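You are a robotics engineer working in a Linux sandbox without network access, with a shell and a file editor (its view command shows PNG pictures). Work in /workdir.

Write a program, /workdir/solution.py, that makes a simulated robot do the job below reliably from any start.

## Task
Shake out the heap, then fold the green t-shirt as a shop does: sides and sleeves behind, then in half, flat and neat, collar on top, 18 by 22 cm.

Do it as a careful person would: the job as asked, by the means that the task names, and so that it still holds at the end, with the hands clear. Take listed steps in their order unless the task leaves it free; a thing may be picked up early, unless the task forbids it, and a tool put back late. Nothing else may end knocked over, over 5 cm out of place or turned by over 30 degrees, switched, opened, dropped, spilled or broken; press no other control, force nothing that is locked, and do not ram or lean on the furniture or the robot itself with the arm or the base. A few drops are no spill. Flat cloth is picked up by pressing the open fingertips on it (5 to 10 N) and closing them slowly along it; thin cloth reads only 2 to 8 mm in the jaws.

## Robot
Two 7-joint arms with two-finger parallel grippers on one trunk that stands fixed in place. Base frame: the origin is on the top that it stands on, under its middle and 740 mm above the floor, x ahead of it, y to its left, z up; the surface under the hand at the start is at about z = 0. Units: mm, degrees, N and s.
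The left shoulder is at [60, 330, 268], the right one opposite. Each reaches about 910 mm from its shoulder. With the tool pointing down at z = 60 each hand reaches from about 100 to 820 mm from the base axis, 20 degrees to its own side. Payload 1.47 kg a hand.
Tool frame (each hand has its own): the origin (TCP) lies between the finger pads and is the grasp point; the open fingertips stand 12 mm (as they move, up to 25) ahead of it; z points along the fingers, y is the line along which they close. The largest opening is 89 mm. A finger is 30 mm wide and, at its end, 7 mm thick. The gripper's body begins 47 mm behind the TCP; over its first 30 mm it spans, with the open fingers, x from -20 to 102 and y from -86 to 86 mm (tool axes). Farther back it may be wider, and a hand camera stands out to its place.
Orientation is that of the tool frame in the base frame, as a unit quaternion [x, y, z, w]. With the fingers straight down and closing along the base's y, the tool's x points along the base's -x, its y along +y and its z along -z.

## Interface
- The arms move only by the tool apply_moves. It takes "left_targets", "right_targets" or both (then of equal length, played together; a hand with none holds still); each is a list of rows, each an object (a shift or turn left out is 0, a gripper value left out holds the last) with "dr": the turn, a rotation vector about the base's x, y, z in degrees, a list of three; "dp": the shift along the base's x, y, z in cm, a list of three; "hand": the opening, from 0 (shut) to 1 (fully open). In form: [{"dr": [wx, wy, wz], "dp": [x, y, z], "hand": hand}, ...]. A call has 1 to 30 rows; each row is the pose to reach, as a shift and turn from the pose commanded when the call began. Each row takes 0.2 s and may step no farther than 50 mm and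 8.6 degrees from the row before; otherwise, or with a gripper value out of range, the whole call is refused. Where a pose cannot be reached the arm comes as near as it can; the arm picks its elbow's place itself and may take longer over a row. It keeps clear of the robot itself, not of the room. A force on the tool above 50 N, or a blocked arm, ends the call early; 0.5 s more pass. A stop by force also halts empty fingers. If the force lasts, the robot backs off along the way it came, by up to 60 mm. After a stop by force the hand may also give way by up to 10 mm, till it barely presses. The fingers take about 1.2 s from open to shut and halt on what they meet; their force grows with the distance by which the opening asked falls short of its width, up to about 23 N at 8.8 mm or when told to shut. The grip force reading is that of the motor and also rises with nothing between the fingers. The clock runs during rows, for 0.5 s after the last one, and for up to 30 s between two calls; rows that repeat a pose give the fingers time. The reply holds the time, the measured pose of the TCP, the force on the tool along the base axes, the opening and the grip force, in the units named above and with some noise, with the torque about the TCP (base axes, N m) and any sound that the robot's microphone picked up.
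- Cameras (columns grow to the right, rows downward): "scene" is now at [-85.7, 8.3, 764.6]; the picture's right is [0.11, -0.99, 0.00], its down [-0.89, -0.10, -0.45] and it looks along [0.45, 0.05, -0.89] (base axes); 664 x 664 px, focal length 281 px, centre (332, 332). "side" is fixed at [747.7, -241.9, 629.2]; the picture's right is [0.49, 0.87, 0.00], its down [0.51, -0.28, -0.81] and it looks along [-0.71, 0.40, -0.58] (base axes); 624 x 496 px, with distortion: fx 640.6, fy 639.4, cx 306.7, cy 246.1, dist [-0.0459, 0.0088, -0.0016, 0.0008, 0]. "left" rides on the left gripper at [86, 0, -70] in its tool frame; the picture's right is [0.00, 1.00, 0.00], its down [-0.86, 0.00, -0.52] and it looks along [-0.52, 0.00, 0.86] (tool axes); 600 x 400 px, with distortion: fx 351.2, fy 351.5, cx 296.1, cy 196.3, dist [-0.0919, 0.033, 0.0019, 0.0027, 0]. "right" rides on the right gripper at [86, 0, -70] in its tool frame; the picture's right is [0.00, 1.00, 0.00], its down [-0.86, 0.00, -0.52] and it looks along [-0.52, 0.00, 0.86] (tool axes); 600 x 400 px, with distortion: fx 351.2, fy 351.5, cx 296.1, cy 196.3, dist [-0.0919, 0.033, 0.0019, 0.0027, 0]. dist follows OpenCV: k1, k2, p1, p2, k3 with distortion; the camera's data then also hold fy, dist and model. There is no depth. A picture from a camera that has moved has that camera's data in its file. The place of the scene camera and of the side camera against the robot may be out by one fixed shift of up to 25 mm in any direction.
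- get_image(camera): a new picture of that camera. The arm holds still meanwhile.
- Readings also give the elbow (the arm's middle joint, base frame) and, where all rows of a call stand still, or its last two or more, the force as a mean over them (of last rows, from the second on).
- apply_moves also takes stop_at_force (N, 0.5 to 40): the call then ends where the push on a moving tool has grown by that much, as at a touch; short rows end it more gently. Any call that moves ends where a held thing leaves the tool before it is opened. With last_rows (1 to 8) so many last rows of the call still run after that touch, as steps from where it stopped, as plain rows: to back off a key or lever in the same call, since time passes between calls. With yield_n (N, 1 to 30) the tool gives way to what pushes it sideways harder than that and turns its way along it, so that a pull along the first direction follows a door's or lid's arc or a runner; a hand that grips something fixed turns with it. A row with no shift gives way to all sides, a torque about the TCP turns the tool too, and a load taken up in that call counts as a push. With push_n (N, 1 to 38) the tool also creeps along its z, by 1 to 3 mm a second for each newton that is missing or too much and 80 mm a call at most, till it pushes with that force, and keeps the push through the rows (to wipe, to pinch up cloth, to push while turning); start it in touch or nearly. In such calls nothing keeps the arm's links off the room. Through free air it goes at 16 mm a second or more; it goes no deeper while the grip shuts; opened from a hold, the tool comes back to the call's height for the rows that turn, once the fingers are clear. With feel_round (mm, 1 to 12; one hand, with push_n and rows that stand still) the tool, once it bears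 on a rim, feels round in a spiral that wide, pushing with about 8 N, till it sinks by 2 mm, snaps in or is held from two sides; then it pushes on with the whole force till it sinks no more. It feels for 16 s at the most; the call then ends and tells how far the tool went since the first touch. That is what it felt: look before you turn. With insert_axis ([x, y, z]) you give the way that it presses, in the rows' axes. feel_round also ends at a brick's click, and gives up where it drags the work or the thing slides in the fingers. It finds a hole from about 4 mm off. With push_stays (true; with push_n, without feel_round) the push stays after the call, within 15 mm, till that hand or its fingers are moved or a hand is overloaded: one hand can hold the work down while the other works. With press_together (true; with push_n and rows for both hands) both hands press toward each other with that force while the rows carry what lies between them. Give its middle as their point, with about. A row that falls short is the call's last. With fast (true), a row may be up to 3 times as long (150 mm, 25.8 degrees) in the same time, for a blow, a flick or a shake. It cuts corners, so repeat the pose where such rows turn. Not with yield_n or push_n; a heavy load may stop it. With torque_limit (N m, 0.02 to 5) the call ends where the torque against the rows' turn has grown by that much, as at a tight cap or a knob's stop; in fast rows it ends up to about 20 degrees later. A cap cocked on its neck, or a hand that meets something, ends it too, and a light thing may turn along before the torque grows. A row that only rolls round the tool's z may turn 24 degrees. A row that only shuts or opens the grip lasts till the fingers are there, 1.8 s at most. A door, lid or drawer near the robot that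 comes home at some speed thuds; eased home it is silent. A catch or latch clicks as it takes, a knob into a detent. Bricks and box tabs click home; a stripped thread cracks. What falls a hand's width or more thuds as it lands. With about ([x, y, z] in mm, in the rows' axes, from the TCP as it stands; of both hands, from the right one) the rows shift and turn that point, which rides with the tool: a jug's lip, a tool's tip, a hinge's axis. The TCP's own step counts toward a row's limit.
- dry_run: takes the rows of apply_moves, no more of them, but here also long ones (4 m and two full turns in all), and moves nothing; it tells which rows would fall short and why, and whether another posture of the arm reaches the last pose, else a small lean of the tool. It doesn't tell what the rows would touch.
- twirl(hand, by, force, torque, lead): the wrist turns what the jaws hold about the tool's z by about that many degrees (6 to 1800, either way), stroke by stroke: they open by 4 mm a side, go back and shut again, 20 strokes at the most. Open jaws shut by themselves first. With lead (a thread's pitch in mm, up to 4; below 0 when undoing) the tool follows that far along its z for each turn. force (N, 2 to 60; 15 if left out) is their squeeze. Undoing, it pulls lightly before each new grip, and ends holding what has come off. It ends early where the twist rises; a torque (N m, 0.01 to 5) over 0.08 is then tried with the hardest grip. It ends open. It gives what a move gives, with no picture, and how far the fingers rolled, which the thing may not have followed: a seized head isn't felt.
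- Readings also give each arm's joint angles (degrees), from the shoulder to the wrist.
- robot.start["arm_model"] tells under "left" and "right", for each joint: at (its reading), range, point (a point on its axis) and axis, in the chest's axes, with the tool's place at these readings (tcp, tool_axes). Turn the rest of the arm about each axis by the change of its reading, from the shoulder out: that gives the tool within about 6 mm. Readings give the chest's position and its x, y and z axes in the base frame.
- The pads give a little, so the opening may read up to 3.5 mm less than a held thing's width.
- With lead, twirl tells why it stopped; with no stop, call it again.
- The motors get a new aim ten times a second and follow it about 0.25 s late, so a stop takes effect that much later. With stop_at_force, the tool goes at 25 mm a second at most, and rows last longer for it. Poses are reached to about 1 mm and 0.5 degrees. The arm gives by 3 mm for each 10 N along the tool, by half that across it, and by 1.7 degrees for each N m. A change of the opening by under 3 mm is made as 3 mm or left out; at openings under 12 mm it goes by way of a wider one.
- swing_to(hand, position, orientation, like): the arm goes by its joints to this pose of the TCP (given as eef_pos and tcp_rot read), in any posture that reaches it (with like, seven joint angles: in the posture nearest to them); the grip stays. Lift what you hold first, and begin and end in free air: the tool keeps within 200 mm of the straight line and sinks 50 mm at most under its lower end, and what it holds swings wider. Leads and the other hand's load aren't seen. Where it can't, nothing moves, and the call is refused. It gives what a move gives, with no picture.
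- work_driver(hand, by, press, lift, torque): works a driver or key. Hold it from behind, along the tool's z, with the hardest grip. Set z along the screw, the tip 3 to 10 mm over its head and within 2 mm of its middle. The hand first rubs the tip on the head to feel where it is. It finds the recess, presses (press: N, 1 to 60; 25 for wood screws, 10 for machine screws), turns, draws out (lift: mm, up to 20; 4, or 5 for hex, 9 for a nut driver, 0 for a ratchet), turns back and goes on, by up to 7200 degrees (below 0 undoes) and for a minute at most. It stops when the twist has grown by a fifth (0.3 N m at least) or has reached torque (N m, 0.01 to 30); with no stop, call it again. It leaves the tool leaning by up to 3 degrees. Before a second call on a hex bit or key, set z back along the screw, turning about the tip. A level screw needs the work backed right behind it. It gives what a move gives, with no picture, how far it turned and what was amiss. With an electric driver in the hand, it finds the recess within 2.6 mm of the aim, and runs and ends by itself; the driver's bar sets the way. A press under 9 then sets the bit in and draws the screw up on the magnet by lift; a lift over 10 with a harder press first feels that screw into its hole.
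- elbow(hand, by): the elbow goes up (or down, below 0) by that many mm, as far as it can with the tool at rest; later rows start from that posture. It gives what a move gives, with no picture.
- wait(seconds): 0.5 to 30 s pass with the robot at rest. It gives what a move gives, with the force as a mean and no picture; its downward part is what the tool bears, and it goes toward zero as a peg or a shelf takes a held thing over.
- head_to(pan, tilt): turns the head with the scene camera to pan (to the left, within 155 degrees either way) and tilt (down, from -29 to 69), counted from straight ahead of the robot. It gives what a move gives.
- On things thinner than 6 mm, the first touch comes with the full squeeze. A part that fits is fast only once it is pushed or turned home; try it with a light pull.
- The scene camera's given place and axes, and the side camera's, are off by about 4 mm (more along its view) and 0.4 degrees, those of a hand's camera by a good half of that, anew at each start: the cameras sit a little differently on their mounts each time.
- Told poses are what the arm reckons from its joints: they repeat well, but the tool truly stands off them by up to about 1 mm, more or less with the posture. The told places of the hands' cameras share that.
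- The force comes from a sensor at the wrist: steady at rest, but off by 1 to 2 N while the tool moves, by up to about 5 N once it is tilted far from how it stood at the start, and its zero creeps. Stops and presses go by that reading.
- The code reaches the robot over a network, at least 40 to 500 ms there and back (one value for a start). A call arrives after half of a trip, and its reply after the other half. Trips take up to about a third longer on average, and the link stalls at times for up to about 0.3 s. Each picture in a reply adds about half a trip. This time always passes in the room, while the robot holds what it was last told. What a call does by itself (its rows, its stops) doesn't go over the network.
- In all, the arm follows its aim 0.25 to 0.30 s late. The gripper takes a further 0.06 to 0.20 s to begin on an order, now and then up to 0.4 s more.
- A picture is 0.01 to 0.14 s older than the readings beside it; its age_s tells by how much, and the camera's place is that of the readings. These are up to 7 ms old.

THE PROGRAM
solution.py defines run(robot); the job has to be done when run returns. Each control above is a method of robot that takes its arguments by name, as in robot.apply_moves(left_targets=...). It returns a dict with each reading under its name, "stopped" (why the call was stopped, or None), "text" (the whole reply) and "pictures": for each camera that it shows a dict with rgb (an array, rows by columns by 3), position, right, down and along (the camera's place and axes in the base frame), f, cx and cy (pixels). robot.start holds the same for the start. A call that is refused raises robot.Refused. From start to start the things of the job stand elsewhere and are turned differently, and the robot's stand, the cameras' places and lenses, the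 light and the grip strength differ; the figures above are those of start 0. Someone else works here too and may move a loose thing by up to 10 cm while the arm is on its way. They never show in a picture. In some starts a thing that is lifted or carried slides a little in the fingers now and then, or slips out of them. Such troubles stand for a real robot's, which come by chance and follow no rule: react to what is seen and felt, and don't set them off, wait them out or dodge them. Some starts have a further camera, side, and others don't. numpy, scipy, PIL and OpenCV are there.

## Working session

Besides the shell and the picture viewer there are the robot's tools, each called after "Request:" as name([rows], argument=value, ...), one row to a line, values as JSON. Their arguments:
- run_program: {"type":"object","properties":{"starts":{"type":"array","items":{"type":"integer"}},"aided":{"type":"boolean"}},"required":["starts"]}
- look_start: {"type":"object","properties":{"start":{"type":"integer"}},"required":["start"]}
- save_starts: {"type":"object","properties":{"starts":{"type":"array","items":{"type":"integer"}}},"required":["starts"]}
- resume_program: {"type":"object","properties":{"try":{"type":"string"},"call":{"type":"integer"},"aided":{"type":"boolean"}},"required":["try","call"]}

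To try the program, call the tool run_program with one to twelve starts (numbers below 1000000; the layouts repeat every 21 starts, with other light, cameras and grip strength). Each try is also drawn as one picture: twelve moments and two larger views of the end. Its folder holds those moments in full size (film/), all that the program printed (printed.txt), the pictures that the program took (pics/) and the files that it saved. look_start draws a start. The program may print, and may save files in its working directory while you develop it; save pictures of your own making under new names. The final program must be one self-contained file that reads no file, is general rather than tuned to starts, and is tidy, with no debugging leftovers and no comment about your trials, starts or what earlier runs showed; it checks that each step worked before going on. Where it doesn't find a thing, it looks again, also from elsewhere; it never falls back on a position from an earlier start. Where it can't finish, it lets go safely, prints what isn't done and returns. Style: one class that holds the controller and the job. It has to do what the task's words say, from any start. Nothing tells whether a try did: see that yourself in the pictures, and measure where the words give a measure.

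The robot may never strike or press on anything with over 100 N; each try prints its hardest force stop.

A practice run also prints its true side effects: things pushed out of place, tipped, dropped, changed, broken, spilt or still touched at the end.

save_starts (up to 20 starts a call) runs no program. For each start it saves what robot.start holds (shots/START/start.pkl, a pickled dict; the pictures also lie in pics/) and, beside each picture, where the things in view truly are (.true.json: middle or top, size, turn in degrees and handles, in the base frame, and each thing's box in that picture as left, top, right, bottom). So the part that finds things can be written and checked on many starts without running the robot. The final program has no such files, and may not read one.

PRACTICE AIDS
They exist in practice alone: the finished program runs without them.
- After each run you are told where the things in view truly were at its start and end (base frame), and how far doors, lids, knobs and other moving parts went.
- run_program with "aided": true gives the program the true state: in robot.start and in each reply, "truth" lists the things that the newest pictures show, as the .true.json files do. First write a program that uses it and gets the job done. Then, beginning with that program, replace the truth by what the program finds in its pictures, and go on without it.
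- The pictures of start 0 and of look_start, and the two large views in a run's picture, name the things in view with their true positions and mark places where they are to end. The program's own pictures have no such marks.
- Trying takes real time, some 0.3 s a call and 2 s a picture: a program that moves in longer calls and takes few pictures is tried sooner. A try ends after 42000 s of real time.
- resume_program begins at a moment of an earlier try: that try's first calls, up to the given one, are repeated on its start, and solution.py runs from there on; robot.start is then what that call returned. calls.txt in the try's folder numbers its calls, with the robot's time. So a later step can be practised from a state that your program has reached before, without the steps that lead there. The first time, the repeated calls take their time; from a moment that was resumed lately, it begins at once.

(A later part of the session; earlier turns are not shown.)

```bash
cd /workdir && cat dev.py && cat fakebot.py t_mc.py stages.py unf.py util.py t_out.py
```

```text
import os, time
class Dev(ShirtFolder):
    ATTEMPTS, LEAN, RISE, HRISE = 2, 20.0, 0.6, 0.6
    truth = None
    def log(self, *a):
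        with open("log.txt", "a") as f:
            print(*a, file=f)
    def call(self, name, **arguments):
        t = time.time(); s = super().call(name, **arguments)
        import sys
        who = [f for f in (sys._getframe(k).f_code.co_name for k in range(1, 5)) if f not in ("move", "travel", "swing")][0]
        extra = [l for l in s["text"].split("\n") if not l.startswith(("left_", "right_", "time", "chest", "head", "stop")) and "allow a turn" not in l]
        self.log("%-14s %s real %.0f t %.1f %s %s" % (who, name[:5], time.time() - t, s["time_s"], (s["stopped"] or "")[:110], extra or ""),
                 *["%s %s F%s w%.1f el%s" % (h[0], self.measured(h)[:6].round().astype(int).tolist(), s[h + "_contact_force"], s[h + "_gripper_width"],
                                             np.round(s[h + "_elbow"]).astype(int).tolist()) for h in HANDS])
        return s
    def picture(self, camera):
        reply = self.robot.get_image(camera=camera)
        t = (reply.get("truth") or [None])[0]
        if t:
            self.truth = t
            self.log("   truth", camera, np.array(t["own_corners"]).astype(int).tolist(), t["neck"], t["lies_open"], t["top_z"])
        return reply["pictures"][camera]
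    def note(self):
        self.picture("side" if "side" in self.robot.start["pictures"] else "scene")
    def hanging(self, hands):
        out = super().hanging(hands); self.log("   hanging depth", out[1].max(), "at", out[0][np.argmax(out[1])], "print", out[2]); return out
    def find_hem(self):
        out = super().find_hem(); self.log("   hem", out); return out
    def pinch(self, grips, *a, **k):
        self.log("   pinch", {h: p.round().tolist() for h, p in grips.items()}); return super().pinch(grips, *a, **k)
    def hand_to_move(self, span, places, depths, older):
        C = np.array(self.truth["own_corners"], float)
        held = {h: set(np.flatnonzero(np.linalg.norm(C - self.aim[h][:3], axis=1) < 75).tolist()) for h in HANDS}
        low = int(np.argmin(C[:, 2])); self.log("   held", held, "low", low, "span", round(span))
        if sorted(map(tuple, held.values())) == [(0,), (1,)]: return None
        for h in HANDS:
            if held[h] == {low ^ 1}: return OTHER[h]
        for h in HANDS:
            if len(held[h]) != 1 and len(held[OTHER[h]]) == 1: return h
        return older

def run(robot):
    n = int(os.getcwd().split("start")[-1]); f = Dev(robot)
    f.LEAN, f.RISE, f.HRISE = {0: (20, .6, .6), 3: (20, .6, .8), 15: (20, .85, .45), 12: (5, .6, .6), 14: (20, .85, .8), 9: (30, .4, .3)}.get(n, (20, .6, .6))
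    try:
        f.run()
    finally:
        f.note(); print("table end", f.table_end)
"""Kinematic stand-in for the robot: checks row limits and plays min-norm IK."""
import pickle,numpy as np
from scipy.spatial.transform import Rotation
import solution as S
class Fake:
    class Refused(Exception): pass
    def __init__(s,n):
        s.start=pickle.load(open(f'/workdir/shots/{n}/start.pkl','rb'))
        s.c=S.ShirtFolder(s); s.q={h:s.c.joints(h) for h in S.HANDS}; s.t=0; s.w={h:89. for h in S.HANDS}; s.calls=0; s.span=400
        s.cmd={h:(np.array(s.start[h+'_eef_pos']),Rotation.from_quat(s.start[h+'_tcp_rot'])) for h in S.HANDS}
        s.worst=dict(miss=0,room=99,arms=999)
    def reply(s,stopped=None):
        r=dict(s.start); r['time_s']=s.t; r['stopped']=stopped; r['text']='time'; r['truth']=None; s.calls+=1
        for h in S.HANDS:
            t,R,p,a=s.c.forward(h,s.q[h][None]); r[h+'_eef_pos']=t[0].tolist(); r[h+'_tcp_rot']=Rotation.from_matrix(R[0]).as_quat().tolist()
            r[h+'_joint angles']=s.q[h].tolist(); r[h+'_elbow']=p[0,3].tolist(); r[h+'_gripper_width']=max(s.w[h],4.); r[h+'_contact_force']=[0,0,0]
        return r
    def ik(s,h,q,tcp,turn):
        f=S.tool_frame; S.tool_frame=lambda p:(tcp,turn)
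        try: q,m=s.c.solve(h,q[None],None)
        finally: S.tool_frame=f
        return q[0],m[0]
    def apply_moves(s,left_targets=None,right_targets=None,fast=False,stop_at_force=None,**k):
        T={h:t for h,t in (('left',left_targets),('right',right_targets)) if t}; n=len(next(iter(T.values()))); assert 0<n<=30 and all(len(t)==n for t in T.values())
        base=dict(s.cmd); w=s.worst
        for i in range(n):
            for h,t in T.items():
                tcp=base[h][0]+10*np.array(t[i]['dp']); turn=Rotation.from_rotvec(t[i]['dr'],degrees=True)*base[h][1]
                d=np.linalg.norm(tcp-s.cmd[h][0]); a=np.degrees((turn*s.cmd[h][1].inv()).magnitude()); m=3 if fast else 1
                assert d<=50*m and a<=8.6*m, f'row {i} {h} {d} {a}'
                s.q[h],_=s.ik(h,s.q[h],(tcp+s.cmd[h][0])/2,Rotation.concatenate([turn,s.cmd[h][1]]).mean()); s.cmd[h]=(tcp,turn); s.q[h],miss=s.ik(h,s.q[h],tcp,turn); s.w[h]=t[i]['hand']*89
                w['miss']=max(w['miss'],miss); w['room']=min(w['room'],s.c.room(h,s.q[h][None])[0])
            w['arms']=min(w['arms'],s.c.clearance(*[s.c.body(h,s.q[h][None]) for h in S.HANDS])[0])
            s.t+=0.4 if stop_at_force else 0.2
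            if stop_at_force and np.linalg.norm(s.cmd['left'][0]-s.cmd['right'][0])>s.span: s.t+=.7; return s.reply('force')
        s.t+=0.7
        return s.reply()
    def swing_to(s,hand,position,orientation,like):
        s.cmd[hand]=(np.array(position),Rotation.from_quat(orientation)); s.q[hand],m=s.ik(hand,np.array(like),*s.cmd[hand]); s.t+=2; return s.reply()
import sys,traceback,collections,time
import numpy as np, cv2
import solution as S
from fakebot import Fake
WHOLE=np.vstack([S.HALF_OUTLINE,S.HALF_OUTLINE[-2:0:-1]*(-1,1)])
class T(S.ShirtFolder):
    ATTEMPTS,LEAN,RISE,HRISE=1,20.,.6,.6
    def note(s): pass
    def poly(s,P):
        m=np.zeros(s.X.shape,np.uint8); c=((np.array(P)-(s.X[0,0],s.Y[0,0]))/S.CELL)[:,::-1]; cv2.fillPoly(m,[np.round(c).astype(np.int32)],1); s.cloth=m>0; s.seen=s.X<s.table_end; s.cloth&=s.seen; s.print=s.cloth&False
    def survey(s,hands=S.HANDS):
        s.withdraw(hands); s.robot.t+=.5*len(hands)
        if s.shape is not None: s.poly(s.shape)
    def pick_up(s):
        r=s.rng; c=np.array([r.uniform(230,s.table_end-130),r.uniform(-110,110)]); a=np.arange(14)*360/14+r.uniform(0,360)
        s.poly([c+(80 if k%2 else r.uniform(90,135))*S.toward(t) for k,t in enumerate(a)]); return super().pick_up()
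    def trail_from_one(s,h):
        super().trail_from_one(h); r=s.rng; g=S.SIDE[h]; tip=np.array([320+r.uniform(-50,50),g*(-150+r.uniform(-40,100))]); d=90*g+r.uniform(-50,50)
        s.shape=[tip,tip+90*S.toward(d-40),s.aim[h][:2],tip+90*S.toward(d+40)][::1]
    def hanging(s,hands):
        d=s.rng.uniform(380,480) if len(hands)==1 else s.rng.uniform(200,400); s.robot.t+=.5
        return np.zeros(3),np.array([0,d,0]),s.rng.choice([0,9000])
    def stretch(s):
        s.robot.span=s.rng.uniform(290,460); return super().stretch()
    def hand_to_move(s,span,*a):
        s.loops-=1
        if s.loops<0: return None
        return str(s.rng.choice(S.HANDS))
    def stretch_done(s): pass
    def trail_from_both(s,d):
        super().trail_from_both(d); r=s.rng
        if s.loops==0 and s.byhem:
            c=np.array([205+r.uniform(-25,40),r.uniform(-40,40)]); t=r.uniform(-15,15); u=S.toward(t); v=S.toward(t+90)
            s.shape=[c+157*v,c+157*v+200*u,c-157*v+200*u,c-157*v]
        else:
            tip=np.array([205+r.uniform(-30,50),r.uniform(-130,130)]); d=r.uniform(-35,35)
            s.shape=[tip,tip+120*S.toward(d-45),s.aim['right'][:2]*.8+tip*.2,s.aim['left'][:2]*.8+tip*.2,tip+120*S.toward(d+45)]
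    def lay_out(s,span):
        super().lay_out(min(span,290)); r=s.rng; t=r.uniform(-3,3); s.A=np.array([S.toward(t),S.toward(t-90)]); s.O=np.array([325+r.uniform(-10,10),187+r.uniform(-10,10)]); s.shape=s.O+WHOLE@s.A
    def fold_side(s,side,origin,axes,line,mx):
        o=super().fold_side(side,origin,axes,line,mx); s.O=o
        W=WHOLE.copy(); W[:,0]=np.clip(W[:,0],-90,90 if side>0 else 999); s.shape=o+W@s.A; return o
    def fold_in_half(s):
        super().fold_in_half(); s.shape=s.O+np.array([(-90,0),(90,0),(90,215),(-90,215)])@s.A
    def put_down(s):
        tb=sys.exc_info()[2]; s.where=[f.name for f in traceback.extract_tb(tb)][1:-1]; s.why=str(sys.exc_info()[1]); s.at={h:p.round().astype(int).tolist() for h,p in s.aim.items()}
        super().put_down()
def trial(seed,verbose=False):
    rng=np.random.default_rng(seed); r=Fake(seed%21); f=T(r); f.rng=rng; f.table_end=float(rng.choice([435,455,500,505])); f.loops=int(rng.integers(1,4)); f.byhem=rng.random()<.6
    f.shape=[(250,-50),(350,-50),(350,50),(250,50)]; f.why=None
    import io,contextlib
    o=io.StringIO()
    try:
        with contextlib.redirect_stdout(o): f.run()
    except S.Trouble as e:
        print(seed,'UNCAUGHT',e,[x.name for x in traceback.extract_tb(sys.exc_info()[2])][2:-1])
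    print(seed,f.table_end,'t %.0f calls %d'%(r.t,r.calls),{k:round(float(v)) for k,v in r.worst.items()},*( (f.why,f.where,f.at) if f.why else ('ok',)))
    if verbose: print(o.getvalue())
if __name__=='__main__':
    for k in range(int(sys.argv[1]),int(sys.argv[2])): trial(k,len(sys.argv)>3)
import sys
from util import *
def pairs(run):
    L={int(os.path.basename(f)[:3]):f for f in glob.glob(f'runs/{run}/pics/*_left.png')}
    R={int(os.path.basename(f)[:3]):f for f in glob.glob(f'runs/{run}/pics/*_right.png')}
    return [(L[k],R[k+1]) for k in sorted(L) if k+1 in R and k]
def merged(l,r,x0=70,x1=530,y0=-290,y1=290,res=1.2,z=4,split=None):
    a=top(load(l),x0,x1,y0,y1,res,z,False); b=top(load(r),x0,x1,y0,y1,res,z,False)
    w=a.shape[1]; k=w//2 if split is None else int((y1-split)/res); a[:,k:]=b[:,k:]
    for x in range(100,x1+1,100):
        for y in range(-200,201,100): cv2.drawMarker(a,(int((y1-y)/res),int((x1-x)/res)),(0,0,255),cv2.MARKER_CROSS,5,1)
    return a
if __name__=='__main__':
    ims=[]; n=int(sys.argv[1])
    for run in sys.argv[2:]:
        P=pairs(run)[-n:]
        ims+=[label(merged(l,r,split=-30 if k==n-1 else 0),run+' '+os.path.basename(l)[:3]) for k,(l,r) in enumerate(P)]+[np.zeros((1,1,3),np.uint8)]*(n-len(P))
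    sheet(ims,n,'v/a.png')
import sys
from util import *
import t_vis as V
def hang(p,x=400,res=2.6):
    Z,Y=np.meshgrid(np.arange(620,0,-res),np.arange(330,-330,-res),indexing='ij')
    uv=project(p,np.stack([np.full_like(Z,x),Y,Z],-1)).astype(np.float32)
    return cv2.remap(np.ascontiguousarray(p['rgb'][:,:,::-1]),uv[...,0],uv[...,1],cv2.INTER_CUBIC)
if __name__=='__main__':
    rows=[]
    for run in sys.argv[2:]:
        ims=[]; fs=sorted(glob.glob(f'runs/{run}/pics/*.png')); fs=[f for f in fs if not os.path.basename(f).startswith('000') and 'side' not in f][2:]
        last=max(k for k,f in enumerate(fs) if 'scene' in f)
        for k,f in enumerate(fs[:last+1]):
            n=os.path.basename(f)[:-4]
            if 'scene' in f: ims.append(label(hang(load(f)),run[4:]+' '+n[:3]))
            elif 'right' in f and 'left' in fs[k-1] and int(n[:3])-1==int(os.path.basename(fs[k-1])[:3]): continue
            else: ims.append(label(top(load(f),0,560,-300,300,res=2.36,z=3,grid=False),n[:5]))
        rows.append(ims)
    n=int(sys.argv[1]); out=[]
    for r in rows: out+=r+[np.zeros((1,1,3),np.uint8)]*(-len(r)%n)
    sheet(out,n,'v/a.png')
import numpy as np, cv2, json, pickle, glob, os
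def project(p,P):
    P=np.asarray(P,float); d=P-np.asarray(p['position'])
    x=d@np.asarray(p['right']); y=d@np.asarray(p['down']); z=d@np.asarray(p['along'])
    ok=z>1; z=np.where(ok,z,1)
    x=x/z;y=y/z
    if p.get('dist') is not None:
        k1,k2,p1,p2,k3=p['dist']; r2=x*x+y*y; ok=ok&(r2<1.8)
        s=1+k1*r2+k2*r2*r2+k3*r2**3
        x,y=x*s+2*p1*x*y+p2*(r2+2*x*x), y*s+p1*(r2+2*y*y)+2*p2*x*y
    u=p['f']*x+p['cx']; v=p.get('fy',p['f'])*y+p['cy']
    return np.stack([np.where(ok,u,-1),np.where(ok,v,-1)],-1)
def top(p,x0=-400,x1=800,y0=-700,y1=700,res=2.,z=0,grid=True):
    xs=np.arange(x1,x0,-res); ys=np.arange(y1,y0,-res)
    X,Y=np.meshgrid(xs,ys,indexing='ij')
    uv=project(p,np.stack([X,Y,np.full_like(X,z)],-1)).astype(np.float32)
    im=cv2.remap(np.ascontiguousarray(p['rgb'][:,:,::-1]),uv[...,0],uv[...,1],cv2.INTER_CUBIC)
    if grid:
        for x in range(int(np.ceil(x0/100))*100,int(x1)+1,100):
            for y in range(int(np.ceil(y0/100))*100,int(y1)+1,100):
                cv2.drawMarker(im,(int((y1-y)/res),int((x1-x)/res)),(0,0,255) if (x==0 or y==0) else (0,255,255),cv2.MARKER_CROSS,5,1)
    return im
def load(fn):
    p=json.load(open(fn[:-4]+'.json')); p['rgb']=cv2.imread(fn)[:,:,::-1].copy(); return p
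def sheet(ims,cols,fn=None):
    h=max(i.shape[0] for i in ims); w=max(i.shape[1] for i in ims)
    rows=(len(ims)+cols-1)//cols
    S=np.zeros((rows*h,cols*w,3),np.uint8)
    for k,i in enumerate(ims):
        if i.ndim==2: i=cv2.cvtColor(i,cv2.COLOR_GRAY2BGR)
        S[k//cols*h:k//cols*h+i.shape[0],k%cols*w:k%cols*w+i.shape[1]]=i
    if fn: cv2.imwrite(fn,S)
    return S
def label(im,t):
    im=np.ascontiguousarray(im)
    cv2.putText(im,str(t),(5,18),0,0.55,(0,0,0),3); cv2.putText(im,str(t),(5,18),0,0.55,(0,255,255),1); return im
from stages import *
import t_vis as V, solution as S
ims=[]
for run,k,o,ang in (('008_start12',-4,(325,193),1.7),('008_start12',-3,(266,197),0),('008_start3',-4,(311,202),2.2),('008_start9',-4,(327,197),-3.1),('008_start9',-3,(295,206),-3.4),('008_start3',-3,(228,209),1.1)):
    l,r=pairs(run)[k]; A=np.array([S.toward(ang),S.toward(ang-90)])
    a,u=np.meshgrid(np.arange(-260,260,0.9),np.arange(450,-20,-0.9)); P=np.array(o)+np.dstack([a,u])@A; P=np.dstack([P,np.full_like(a,4)])
    out=[]
    for f in (l,r):
        p=load(f); uv=project(p,P).astype(np.float32); out.append(cv2.remap(p['rgb'][:,:,::-1].copy(),uv[...,0],uv[...,1],cv2.INTER_CUBIC))
    im=np.where((u<200)[...,None],out[0],out[1]).copy()
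    H=np.array([(0,0),(158,0),(158,250),(197,243),(243,332),(140,386),(62,414),(52,428),(0,418)],float); W=np.vstack([H,H[-2:0:-1]*(-1,1)])
    cv2.polylines(im,[np.c_[(W[:,0]+260)/.9,(450-W[:,1])/.9].astype(np.int32)],True,(0,0,255),1); ims.append(label(im,run))
sheet(ims,3,'v/a.png')
```

```bash
cd /workdir && ls runs | tr '\n' ' ' && python3 stages.py 4 008_start3 008_start12 008_start14 && cat runs/008_start3/printed.txt && ls runs/008_start3 runs/008_start3/film
```

```text
002_start1 004_start0 005_start0 005_start1 005_start2 005_start21 005_start22 005_start23 005_start24 005_start3 006_start0 006_start1 006_start13 006_start14 006_start7 006_start8 007_start0 007_start12 007_start13 007_start15 007_start3 007_start8 008_start0 008_start12 008_start14 008_start15 008_start3 008_start9 flat [311. 202.] [0.999 0.039] 3.8 28.0 0.0
one side [228. 209.] [1.    0.019] 8.6 38.0 edge -90
strip [341.88   1.22] [[ 1.    0.02]
 [ 0.02 -1.  ]] [193.5  438.16]
folded [339. 112.] [[ 1.  0.]
 [ 0. -1.]] [206. 216.] 14076.0
table end 459.0
runs/008_start3:
calls.txt
film
film.png
log.txt
pics
printed.txt
solution.py

runs/008_start3/film:
00_0s.png
01_25s.png
02_39s.png
03_61s.png
04_89s.png
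05_104s.png
06_134s.png
07_167s.png
08_188s.png
09_213s.png
10_268s.png
11_311s.png
```

View /workdir/v/a.png

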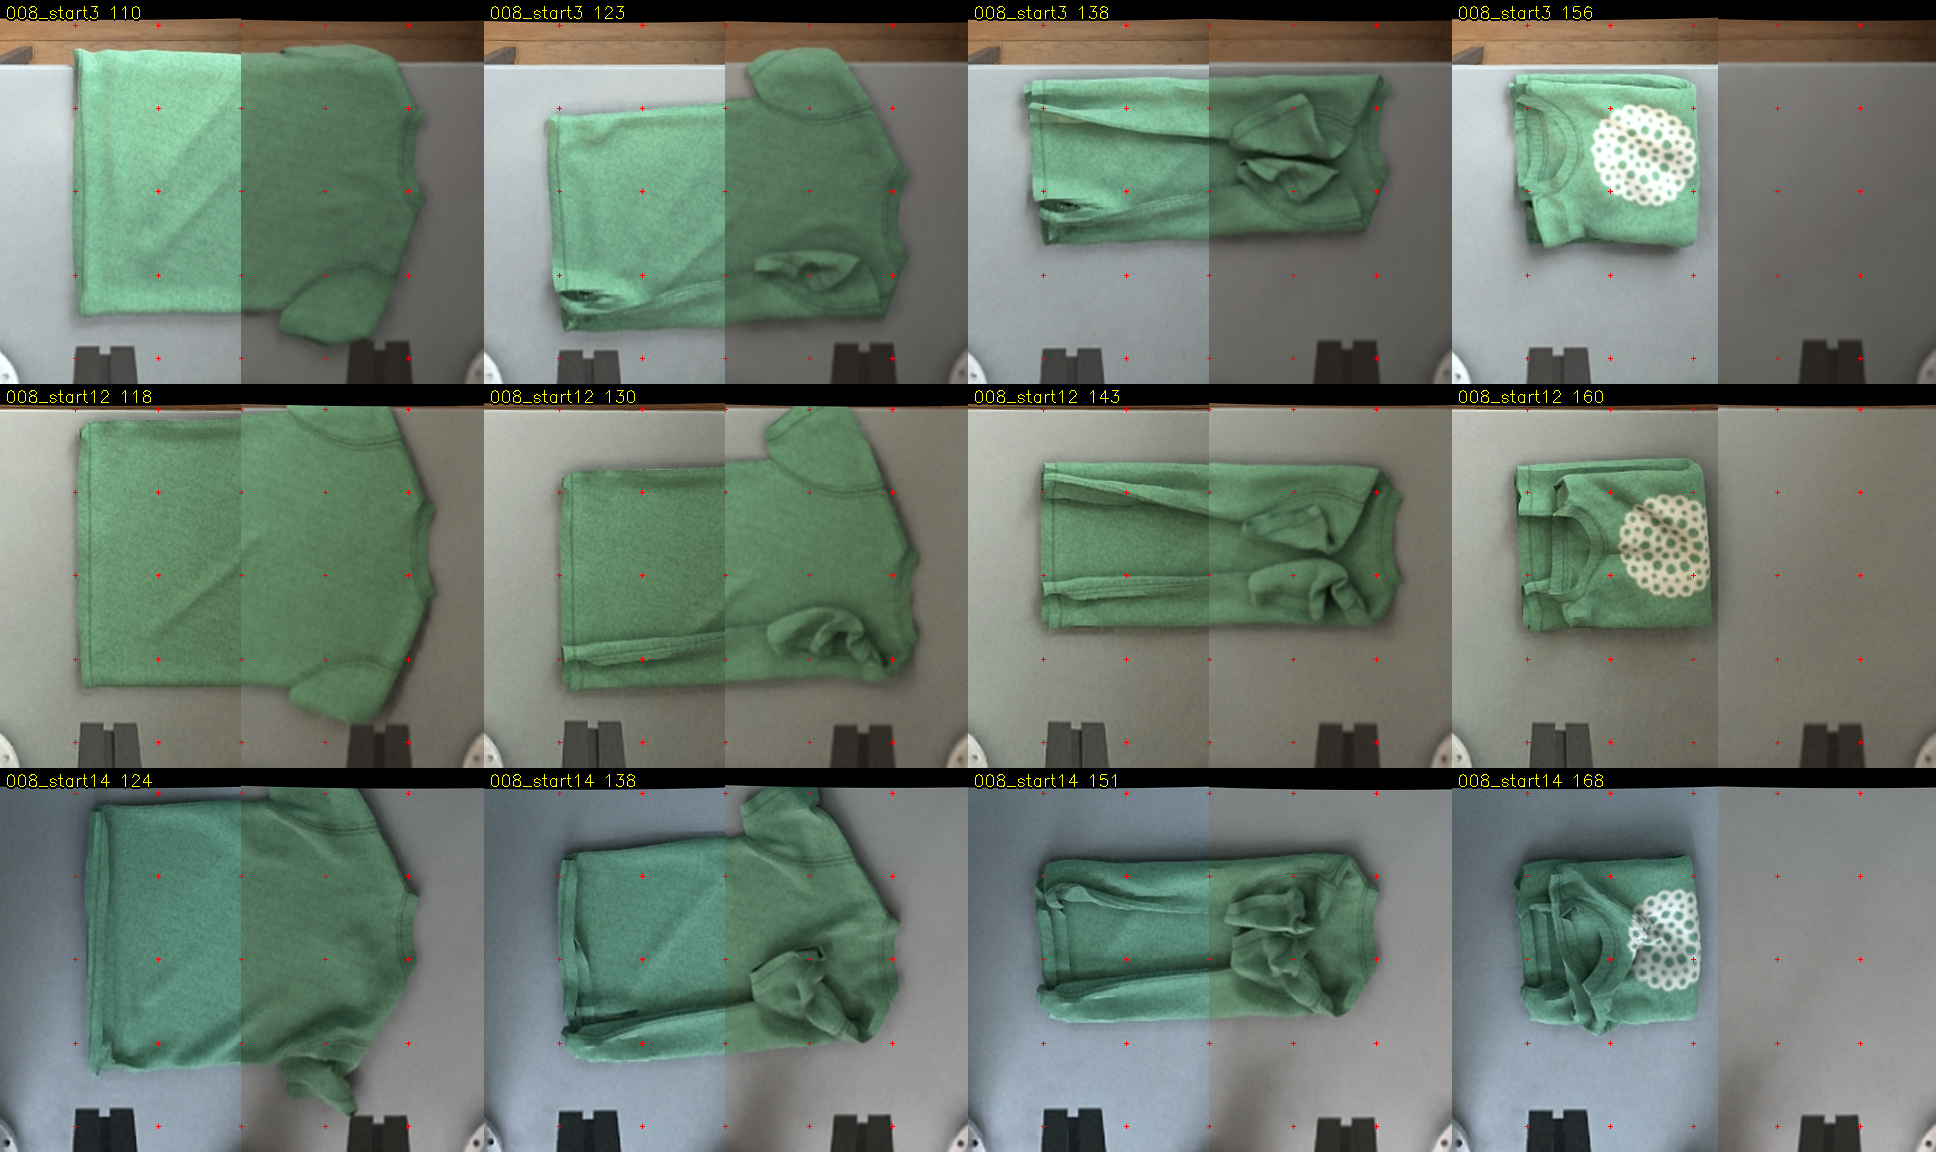

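```bash
cd /workdir && cut -c1-62 runs/008_start3/log.txt | grep -v "^   " | awk '{printf "%s:%s/%s ", $1,$4,$6} END{print ""}'; ls runs/004_start0 runs/002_start1; head -c 1500 runs/004_start0/printed.txt; tail -5 runs/008_start3/calls.txt | cut -c1-200
```

```text
call:8/4.0 call:7/7.7 call:5/9.9 call:6/12.4 call:8/15.9 call:29/17.6 call:238/25.5 call:69/28.6 call:58/31.8 call:88/36.7 call:45/38.8 call:44/41.1 call:33/42.5 call:202/50.6 call:62/53.5 call:62/56.8 call:17/57.6 call:57/60.6 call:74/64.5 call:50/67.0 call:59/69.8 call:55/72.5 call:62/75.6 call:33/77.1 call:274/89.4 call:58/92.5 call:27/93.9 call:16/94.8 call:64/98.7 call:28/101.0 call:59/104.5 call:52/107.2 call:48/109.9 call:44/112.2 call:30/113.7 call:185/121.4 call:53/124.5 call:100/130.0 call:17/130.9 call:58/133.9 call:52/136.7 call:58/139.8 call:44/142.3 call:46/145.0 call:49/147.9 call:24/149.4 call:156/157.1 call:42/159.2 call:72/163.2 call:17/164.1 call:52/167.1 call:46/169.8 call:64/173.1 call:43/175.5 call:32/177.4 call:32/180.3 call:6/182.2 call:5/184.1 call:4/185.2 call:8/188.5 call:13/189.8 call:116/193.4 call:71/196.0 call:21/196.8 call:68/200.0 call:25/201.1 call:35/202.7 call:93/206.6 call:121/210.9 call:59/213.3 call:16/215.5 call:10/218.1 call:9/221.7 call:19/223.3 call:316/235.6 call:51/237.5 call:71/240.3 call:76/243.8 call:3/244.9 call:8/247.7 call:10/251.6 call:33/253.7 call:241/261.7 call:84/264.0 call:119/267.8 call:94/270.7 call:12/271.7 call:3/272.9 call:5/274.8 call:6/276.6 call:8/279.3 call:3/280.4 call:7/283.0 call:4/284.3 call:15/285.6 call:277/297.9 call:60/301.0 call:49/303.2 call:53/305.9 call:10/307.1 call:9/310.2 
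runs/002_start1:
pics

runs/004_start0:
calls.txt
film
film.png
pics
printed.txt
solution.py
/workdir/runs/004_start0 ['Refused', '__class__', '__delattr__', '__dict__', '__dir__', '__doc__', '__eq__', '__firstlineno__', '__format__', '__ge__', '__getattr__', '__getattribute__', '__getstate__', '__gt__', '__hash__', '__init__', '__init_subclass__', '__le__', '__lt__', '__module__', '__ne__', '__new__', '__reduce__', '__reduce_ex__', '__repr__', '__setattr__', '__sizeof__', '__static_attributes__', '__str__', '__subclasshook__', '__weakref__', '_answer', '_n', 'start']
[{'name': 'green t-shirt', 'centre': [300.0, 16.0, 28.0], 'corners': [[178.0, 49.0, 8.0], [310.0, -83.0, 38.0], [401.0, -48.0, 13.0], [301.0, 128.0, 11.0]], 'top_z': 73.0, 'own_corners': [[365.0, 7.0, 2.0], [325.0, 90.0, 2.0], [291.0, 113.0, 1.0], [355.0, -59.0, 1.0]], 'lies_open': 0.2, 'neck': [199.0, 23.0, 2.0]}]
move 6 rows real 4.8 t 1.2 stopped in row 3 (right hand): the arm was blocked (forearm on something outside); the commanded pose is now the measured one []
   left [324.9, 132.8, 332.9] [-0.1, -0.6, -0.4] 88.9 [66.0, -31.6, -21.8, 126.4, -11.3, 83.6, -131.7] [32.1, 440.0, 543.0]
   right [406.8, -214.6, 312.8] [0.0, 0.0, 0.0] 88.9 [34.4, -22.7, -13.2, 124.7, -5.3, 77.7, -156.8] [12.2, -376.9, 558.1]
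time_s: 1.2
left_eef_pos: [324.9, 132.8, 332.9]
left_tcp_rot: [0.002, 1.0, 0.001, -0.001]
left_contact_force: [-0.1, -0.6, -0.4]
left_moment: [0.06, 0.0, 0.0]
left_gripper_width: 88.9
left_grip_force: 0.1
left_joint angles: [66.0, -31.6, -21.8, 126.4, -11.3, 83.6, -131.7]
left_elbow: [32.1, 440.0,127 307.1 s apply_moves
128 310.2 s apply_moves
129 310.4 s get_image
130 310.6 s get_image
131 310.8 s get_image
```

```bash
cd /workdir && for r in 0 3 12 14 9; do echo == $r; grep -E "held|hanging|pinch|   hem" runs/008_start$r/log.txt | cut -c1-170; done; python3 unf.py 8 008_start0 008_start3 008_start12
```

```text
== 0
   hem None
   pinch {'left': [195.0, 42.0, 0.0, -90.0, -0.0, -0.0, 38.0]}
   hanging depth 405.0 at -45.0 print 207.0
   pinch {'right': [329.0, -132.0, 0.0, -6.0, 0.0, -0.0, 38.0]}
   hanging depth 237.0 at 219.0 print 180.0
   held {'left': set(), 'right': {0}} low 1 span 387
   hem None
   pinch {'left': [257.0, -85.0, 0.0, -72.0, 0.0, -0.0, 38.0]}
   hanging depth 420.0 at 207.0 print 6327.0
   held {'left': {1}, 'right': {0}} low 2 span 270
   hanging depth 372.0 at 33.0 print 7668.0
   pinch {'left': [181.0, 206.0, 0.0, -86.0, 1.0, -18.0, 38.0], 'right': [159.0, -52.0, 0.0, 94.0, -0.0, 0.0, 38.0]}
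   pinch {'left': [404.0, 205.0, 0.0, -88.0, 0.0, -0.0, 38.0], 'right': [466.0, -94.0, 0.0, 92.0, -0.0, 0.0, 38.0]}
   pinch {'left': [366.0, -155.0, 3.0, -2.0, 8.0, -0.0, 38.0], 'right': [232.0, -109.0, 3.0, 178.0, 8.0, -0.0, 38.0]}
== 3
   hem None
   pinch {'right': [311.0, -53.0, 0.0, 88.0, 0.0, 0.0, 38.0]}
   hanging depth 465.0 at 117.0 print 180.0
   pinch {'left': [374.0, 174.0, 0.0, -11.0, 0.0, -0.0, 38.0]}
   hanging depth 165.0 at -57.0 print 207.0
   held {'left': {1, 2}, 'right': {3}} low 0 span 435
   hem None
   pinch {'left': [316.0, -44.0, 0.0, -82.0, 0.0, -0.0, 38.0]}
   hanging depth 441.0 at -60.0 print 198.0
   held {'left': set(), 'right': {3}} low 1 span 231
   hem None
   pinch {'left': [221.0, -50.0, 0.0, -53.0, 0.0, -0.0, 38.0]}
   hanging depth 303.0 at 15.0 print 2574.0
   held {'left': {1}, 'right': {3}} low 2 span 437
   hem None
   pinch {'left': [236.0, 90.0, 0.0, 49.0, -0.0, -0.0, 38.0]}
   hanging depth 309.0 at 63.0 print 567.0
   held {'left': {2}, 'right': {3}} low 1 span 439
   hem (array([232.        ,  97.75440072]), array([ 307.66042559, -187.66042559]), array([0.96661348, 0.25623892]))
   hem (array([ 309.19595949, -187.19595949]), array([234.,  92.]), array([0.9655916 , 0.26006317]))
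   pinch {'left': [253.0, 79.0, 0.0, -75.0, 0.0, -0.0, 38.0], 'right': [319.0, -166.0, 0.0, 105.0, -0.0, 0.0, 38.0]}
   hanging depth 423.0 at -54.0 print 11682.0
   pinch {'left': [171.0, 186.0, 0.0, -88.0, 1.0, -15.0, 38.0], 'right': [131.0, -120.0, 0.0, 92.0, -0.0, 3.0, 38.0]}
   pinch {'left': [374.0, 195.0, 0.0, -89.0, 0.0, -0.0, 38.0], 'right': [432.0, -89.0, 0.0, 91.0, -0.0, 0.0, 38.0]}
   pinch {'left': [414.0, -195.0, 3.0, 1.0, 8.0, 0.0, 38.0], 'right': [278.0, -179.0, 3.0, 181.0, 8.0, 0.0, 38.0]}
== 12
   hem None
   pinch {'right': [212.0, -4.0, 0.0, 38.0, 0.0, 0.0, 38.0]}
   hanging depth 558.0 at 90.0 print 675.0
   pinch {'left': [301.0, 48.0, 0.0, 30.0, 0.0, 0.0, 38.0]}
   hanging depth 312.0 at 114.0 print 405.0
   held {'left': {0}, 'right': set()} low 1 span 356
   hem (array([230.        ,  96.73924882]), array([474.49451609, 212.        ]), array([ 0.42641636, -0.904527  ]))
   hem None
   hem None
   pinch {'left': [243.0, 86.0, 0.0, -106.0, -0.0, -0.0, 38.0]}
   hanging depth 609.0 at -42.0 print 171.0
   pinch {'right': [252.0, -85.0, 0.0, -50.0, -0.0, 0.0, 38.0]}
   hanging depth 270.0 at 87.0 print 1341.0
   held {'left': {1}, 'right': {3}} low 2 span 464
   hem None
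   pinch {'left': [235.0, 122.0, 0.0, 46.0, -0.0, -0.0, 38.0]}
   hanging depth 300.0 at 138.0 print 189.0
   held {'left': {2}, 'right': {3}} low 0 span 453
   hem (array([212.65119087, 164.65119087]), array([ 223.11269837, -147.11269837]), array([0.99943748, 0.03353699]))
   hem (array([213.33748237, 157.33748237]), array([ 223.33452378, -147.33452378]), array([0.99946211, 0.03279482]))
   pinch {'left': [229.0, 140.0, 0.0, -88.0, 0.0, -0.0, 38.0], 'right': [238.0, -129.0, 0.0, 92.0, -0.0, 0.0, 38.0]}
   hanging depth 414.0 at -21.0 print 12438.0
   pinch {'left': [184.0, 171.0, 0.0, -88.0, 0.0, -9.0, 38.0], 'right': [139.0, -152.0, 0.0, 92.0, -0.0, 10.0, 38.0]}
   pinch {'left': [404.0, 175.0, 0.0, -90.0, -0.0, -0.0, 38.0], 'right': [474.0, -117.0, 0.0, 90.0, 0.0, 0.0, 38.0]}
   pinch {'left': [406.0, -207.0, 3.0, 0.0, 8.0, 0.0, 38.0], 'right': [270.0, -199.0, 3.0, 180.0, 8.0, 0.0, 38.0]}
== 14
   hem None
   pinch {'left': [340.0, 68.0, 0.0, -48.0, 0.0, -0.0, 38.0]}
   hanging depth 504.0 at -36.0 print 2817.0
   pinch {'right': [314.0, -104.0, 0.0, 6.0, 0.0, 0.0, 38.0]}
   hanging depth 201.0 at -129.0 print 594.0
   held {'left': set(), 'right': {0, 1}} low 3 span 414
   hem None
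   pinch {'left': [283.0, 14.0, 0.0, -67.0, 0.0, -0.0, 38.0]}
   hanging depth 273.0 at 108.0 print 180.0
   held {'left': {3}, 'right': {0, 1}} low 2 span 351
   hem None
   pinch {'right': [226.0, 89.0, 0.0, 67.0, 0.0, 0.0, 38.0]}
   hanging depth 408.0 at -69.0 print 981.0
   held {'left': {3}, 'right': set()} low 1 span 307
   hem None
   pinch {'right': [200.0, -89.0, 0.0, 93.0, -0.0, 0.0, 38.0]}
   hanging depth 261.0 at -108.0 print 72.0
   held {'left': {3}, 'right': {1}} low 2 span 464
   hem None
   pinch {'right': [221.0, -118.0, 0.0, 127.0, -0.0, 0.0, 38.0]}
   hanging depth 270.0 at -144.0 print 45.0
   held {'left': {3}, 'right': {2}} low 1 span 447
   hem (array([243.62175362, 137.62175362]), array([ 235.89949494, -183.89949494]), array([ 0.9997117 , -0.02401096]))
   hem (array([243.18167414, 137.18167414]), array([ 228.12132034, -164.12132034]), array([ 0.99875313, -0.04992176]))
   pinch {'left': [257.0, 118.0, 0.0, -93.0, -0.0, -0.0, 38.0], 'right': [244.0, -147.0, 0.0, 87.0, 0.0, 0.0, 38.0]}
   hanging depth 378.0 at -21.0 print 270.0
   pinch {'left': [181.0, 166.0, 0.0, -86.0, 1.0, -8.0, 38.0], 'right': [133.0, -143.0, 0.0, 94.0, -1.0, 9.0, 38.0]}
   pinch {'left': [405.0, 180.0, 0.0, -86.0, 0.0, -0.0, 38.0], 'right': [480.0, -73.0, 0.0, 94.0, -0.0, 0.0, 38.0]}
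   pinch {'left': [401.0, -175.0, 3.0, 2.0, 8.0, 0.0, 38.0], 'right': [264.0, -169.0, 3.0, 182.0, 8.0, 0.0, 38.0]}
== 9
   hem None
   pinch {'left': [272.0, 60.0, 0.0, -64.0, 0.0, -0.0, 38.0]}
   hanging depth 564.0 at -132.0 print 558.0
   pinch {'right': [287.0, -86.0, 0.0, 13.0, 0.0, 0.0, 38.0]}
   hanging depth 291.0 at -87.0 print 1548.0
   held {'left': set(), 'right': set()} low 3 span 441
   hem None
   pinch {'left': [255.0, -72.0, 0.0, -75.0, 0.0, -0.0, 38.0]}
   hanging depth 477.0 at -21.0 print 117.0
   held {'left': set(), 'right': set()} low 3 span 288
   hem None
   pinch {'right': [242.0, 12.0, 0.0, 81.0, 0.0, 0.0, 38.0]}
   hanging depth 387.0 at -24.0 print 11754.0
   held {'left': set(), 'right': {3}} low 2 span 389
   hem None
   pinch {'left': [262.0, -18.0, 0.0, -122.0, -0.0, -0.0, 38.0]}
   hanging depth 348.0 at 93.0 print 243.0
   held {'left': {2}, 'right': {3}} low 0 span 406
   hem (array([223.17810281, 149.17810281]), array([ 234.40202025, -162.        ]), array([0.99935014, 0.03604567]))
   hem (array([222.59231637, 146.59231637]), array([ 233.57716447, -161.57716447]), array([0.9993653 , 0.03562285]))
   pinch {'left': [238.0, 129.0, 0.0, -88.0, 0.0, -0.0, 38.0], 'right': [248.0, -143.0, 0.0, 92.0, -0.0, 0.0, 38.0]}
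   hanging depth 387.0 at -3.0 print 9675.0
   pinch {'left': [183.0, 170.0, 0.0, -93.0, -1.0, -10.0, 38.0], 'right': [120.0, -91.0, 0.0, 87.0, 0.0, 0.0, 38.0]}
   pinch {'left': [429.0, 180.0, 0.0, -93.0, -0.0, -0.0, 38.0], 'right': [480.0, -123.0, 0.0, 87.0, 0.0, 0.0, 38.0]}
   pinch {'left': [390.0, -179.0, 3.0, 0.0, 8.0, 0.0, 38.0], 'right': [254.0, -187.0, 3.0, 180.0, 8.0, 0.0, 38.0]}
```

View /workdir/v/a.png

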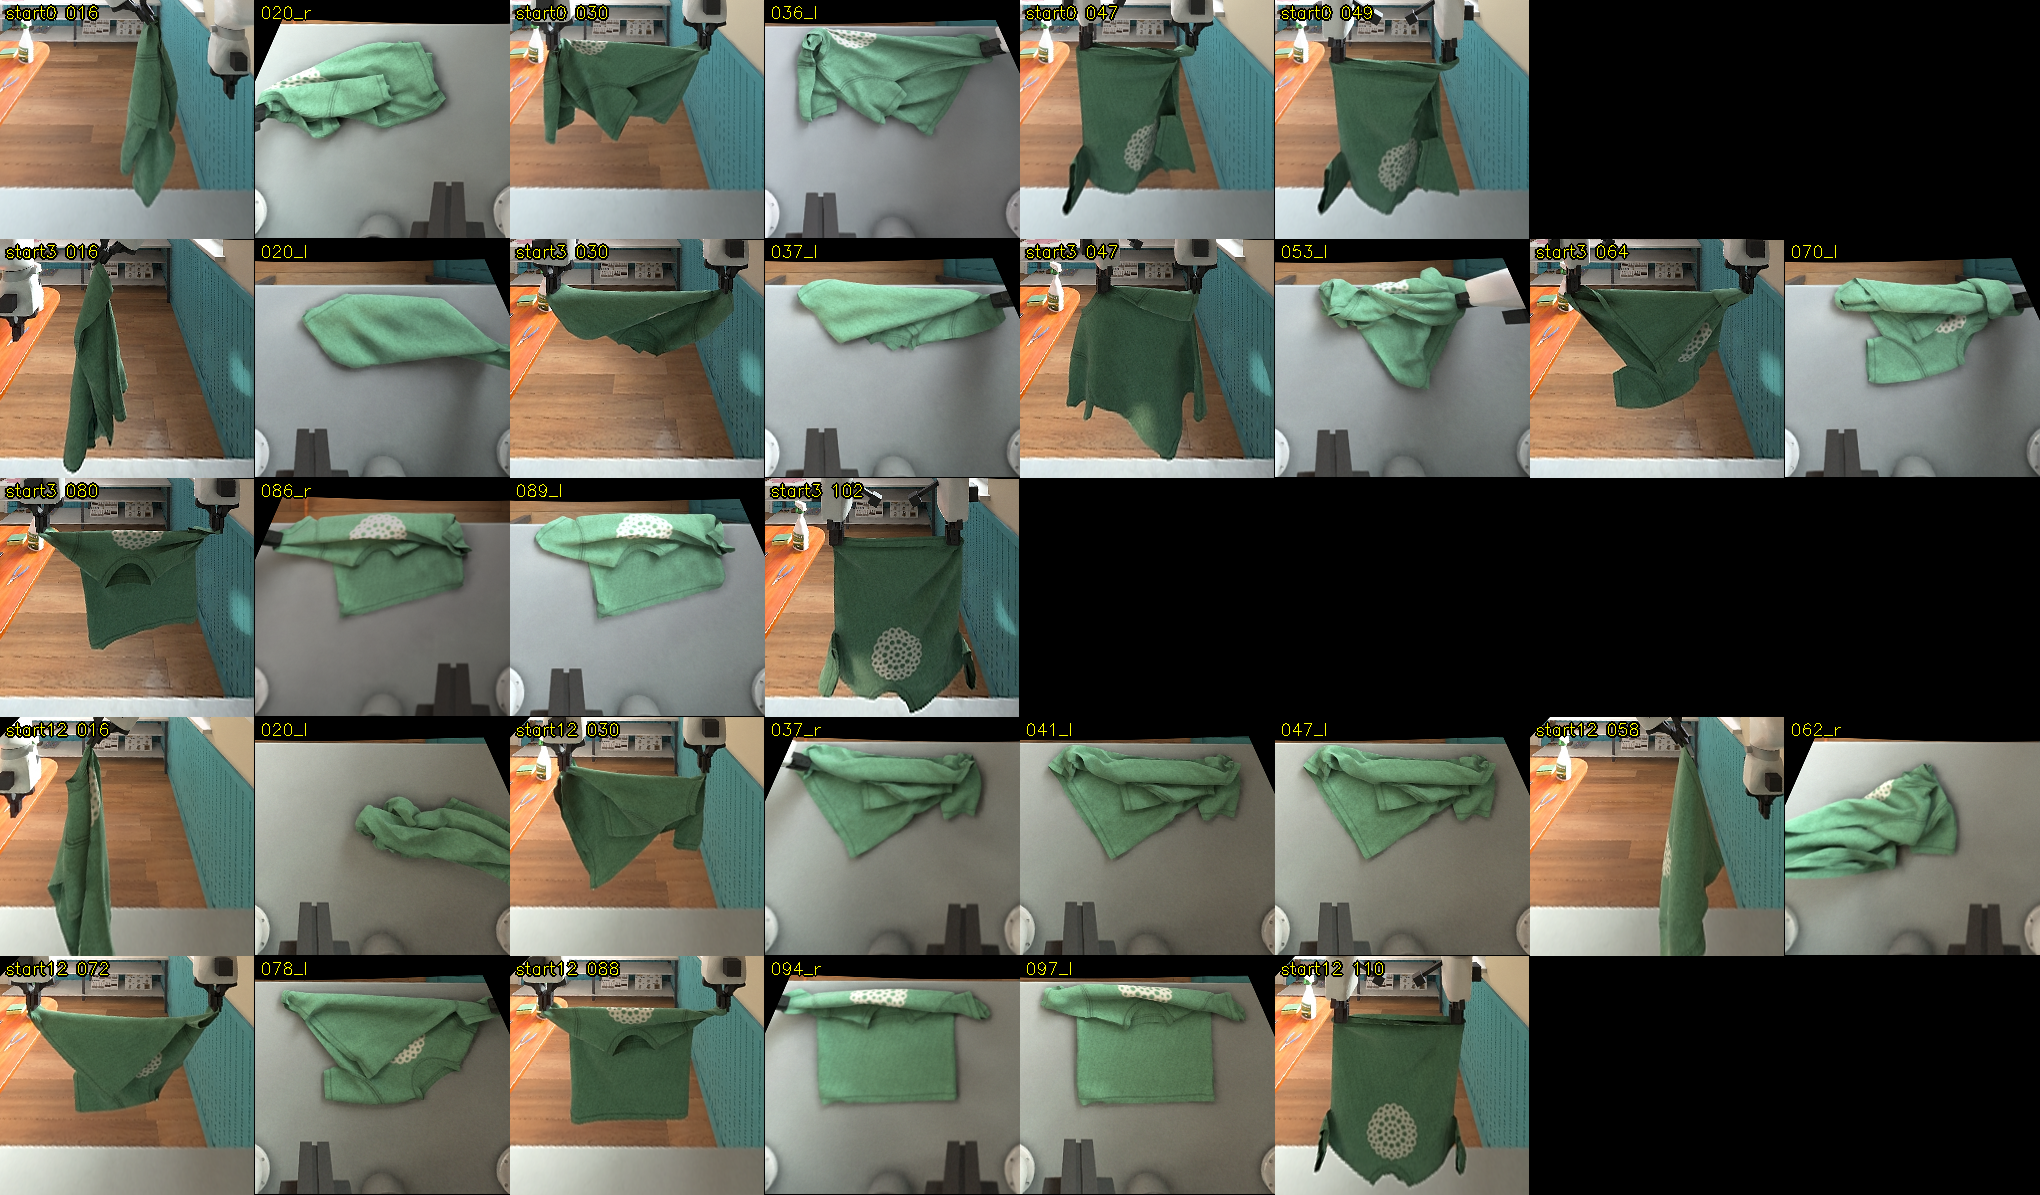

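```bash
cd /workdir && cat > t_pol.py <<'E'
import numpy as np, collections
H=np.array([(0,0),(158,0),(158,250),(197,243),(243,332),(140,386),(62,414),(52,428),(0,418)],float); W=np.vstack([H,H[-2:0:-1]*(-1,1)])
C={'H':(158,0),'s':(197,243),'S':(243,332),'n':(52,428)}
C={k+t:np.array(v)*(g,1) for k,v in C.items() for t,g in (('+',1),('-',-1))}
mid=np.array([0,230.])
def inset(p): 
    return p+16*(mid-p)/np.linalg.norm(mid-p)
def hang(P,Q,X):
    L=np.linalg.norm(Q-P); u=(Q-P)/L; t=(X-P)@u; d=abs((X-P)@[-u[1],u[0]])
    if t<0: return 0.3*t,np.linalg.norm(X-P)*0.97
    if t>L: return L+0.3*(t-L),np.linalg.norm(X-Q)*0.97
    return t,d
def run(policy,rng,noise=20):
    import cv2
    while True:
        P=rng.uniform((-243,0),(243,428))
        if cv2.pointPolygonTest(W.astype(np.float32),tuple(P),False)>0: break
    k=max(C,key=lambda k:np.linalg.norm(C[k]-P)+rng.normal()*noise)
    hold=[('r',P),(k,inset(C[k]))]; path=[]; kept=0
    for n in range(1,15):
        a,b=hold; L=np.linalg.norm(a[1]-b[1]); path.append(a[0]+b[0])
        if a[0][0] in 'sS' and b[0][0] in 'sS' and a[0][1]!=b[0][1]: return n,path
        h={k:hang(a[1],b[1],X) for k,X in C.items()}
        k=max(h,key=lambda k:h[k][1]+rng.normal()*noise); t=h[k][0]+rng.normal()*noise
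        rel=policy(t,L,h[k][1],kept)
        kept=kept+1 if rel==1 else 0
        hold=[hold[1-rel],(k,inset(C[k]))]
    return 15,path
pols={'fifo':lambda t,L,d,k:0,'near':lambda t,L,d,k:int(t>L/2),
 'near>400':lambda t,L,d,k:int(t>L/2) if L>400 else 0,
 'near,k<2':lambda t,L,d,k:int(t>L/2) if k<2 else 0,
 'near,k<1':lambda t,L,d,k:int(t>L/2) if k<1 else 0,
 'near>400 else far':lambda t,L,d,k:int(t>L/2) if L>400 else int(t<L/2),
 'near>400 else new':lambda t,L,d,k:int(t>L/2) if L>400 else int(k<2),
}
for name,p in pols.items():
    rng=np.random.default_rng(0); R=[run(p,rng) for _ in range(1500)]; n=np.array([r[0] for r in R])
    print(name,n.mean().round(2),np.bincount(n)[1:],collections.Counter(' '.join(r[1][:7]) for r in R if r[0]>5).most_common(2))
E
python3 t_pol.py
```

```text
fifo 4.26 [  0 370 404 296 123  80  85  16  28  37   7  14  12   3  25] [('rH+ H+H- H-n+ n+H+ H+S- S-S+', 39), ('rH- H-H+ H+n+ n+S- S-H+ H+S+ S+S-', 36)]
near 5.45 [  0 348 111 507  51 130  29  58  22  55  16  21   9  16 127] [('rH- rS- rH- rS- rH- rS- rH-', 49), ('rH+ rH- rH+ rH- rH+ rH- rH+', 37)]
near>400 4.37 [  0 330 271 512 109  81  47  38  20  23   8  10   4   6  41] [('rH- rS- rH- rS- rH- rS- rH-', 20), ('rH- H-H+ H+n- n-H- H-S+ S+S-', 14)]
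near,k<2 4.63 [  0 356 100 492  54 314  16  79   7  32   4   7  16   4  19] [('rH- rS- rH- H-S- H-S+ S+S-', 83), ('rH+ rS+ rH+ H+S+ H+S- S-S+', 79)]
near,k<1 4.55 [  0 360  99 464 303  46  92  22  24  12  33   3   7   7  28] [('rH+ rH- H-H+ H+n- n-H- H-S+ S+S-', 21), ('rH+ rH- H-H+ H-n+ n+H+ H+S- S-S+', 18)]
near>400 else far 6.9 [  0 165 235 261 133 131  85  63  49  34  26  24  12  26 256] [('rS- rS+ rS- rS+ rS- rS+ rS-', 55), ('rS+ rS- rS+ rS- rS+ rS- rS+', 48)]
near>400 else new 5.48 [  0 183  29 321 403 286  59  71  27  38  11  14   2  11  45] [('rH- rS- rH- H-S- H-S+ S+S-', 64), ('rH+ rS+ rH+ H+S+ H+S- S-S+', 60)]
```

```bash
cd /workdir && python3 - <<'E'
import re
s=open('t_pol.py').read()
s=s[:s.index('pols=')]+'''
pols={'fifo':lambda t,L,d,k:0,
 'near>400,k<1':lambda t,L,d,k:int(t>L/2) if L>400 and k<1 else 0,
 'near>420,k<1':lambda t,L,d,k:int(t>L/2) if L>420 and k<1 else 0,
 'near>400,k<1,inside':lambda t,L,d,k:int(t>L/2) if L>400 and k<1 and d<340 else 0,
 'hh':lambda t,L,d,k:int(t>L/2) if L>400 and k<1 else 0,
}
for name,p in pols.items():
    rng=np.random.default_rng(0); R=[run(p,rng) for _ in range(1500)]; n=np.array([r[0] for r in R])
    if name=='hh': n=np.array([min([r[0]]+[k+2 for k,x in enumerate(r[1]) if x in('H+H-','H-H+')]) for r in R])
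    print(name,n.mean().round(2),np.bincount(n)[1:],collections.Counter(' '.join(r[1][:7]) for r in R if r[0]>5).most_common(3))
'''
open('t_pol.py','w').write(s)
E
python3 t_pol.py;  python3 unf.py 8 008_start14 008_start9
```

```text
fifo 4.26 [  0 370 404 296 123  80  85  16  28  37   7  14  12   3  25] [('rH+ H+H- H-n+ n+H+ H+S- S-S+', 39), ('rH- H-H+ H+n+ n+S- S-H+ H+S+ S+S-', 36), ('rH- H-H+ H+n- n-H- H-S+ S+S-', 27)]
near>400,k<1 4.07 [  0 363 235 511 178  75  40  22  22  20  12   1   8   4   9] [('rH- H-H+ H+n- n-H- H-S+ S+S-', 25), ('rH+ H+H- H-n+ n+H+ H+S- S-S+', 19), ('rH+ H+H- H-n- n-H+ n-H- H-S+ S+S-', 11)]
near>420,k<1 4.17 [  0 337 269 508 125  99  50  23  27  16  11  13   8   4  10] [('rH- H-H+ H+n- n-H- H-S+ S+S-', 28), ('rH- H-H+ H+n+ n+S- S-H+ S-S+', 24), ('rH+ H+H- H-n+ n+H+ H+S- S-S+', 20)]
near>400,k<1,inside 4.07 [  0 363 235 511 178  75  40  22  22  20  12   1   8   4   9] [('rH- H-H+ H+n- n-H- H-S+ S+S-', 25), ('rH+ H+H- H-n+ n+H+ H+S- S-S+', 19), ('rH+ H+H- H-n- n-H+ n-H- H-S+ S+S-', 11)]
hh 3.48 [  0 363 376 559 143  27  12  15   4   1] [('rH- H-H+ H+n- n-H- H-S+ S+S-', 25), ('rH+ H+H- H-n+ n+H+ H+S- S-S+', 19), ('rH+ H+H- H-n- n-H+ n-H- H-S+ S+S-', 11)]
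```

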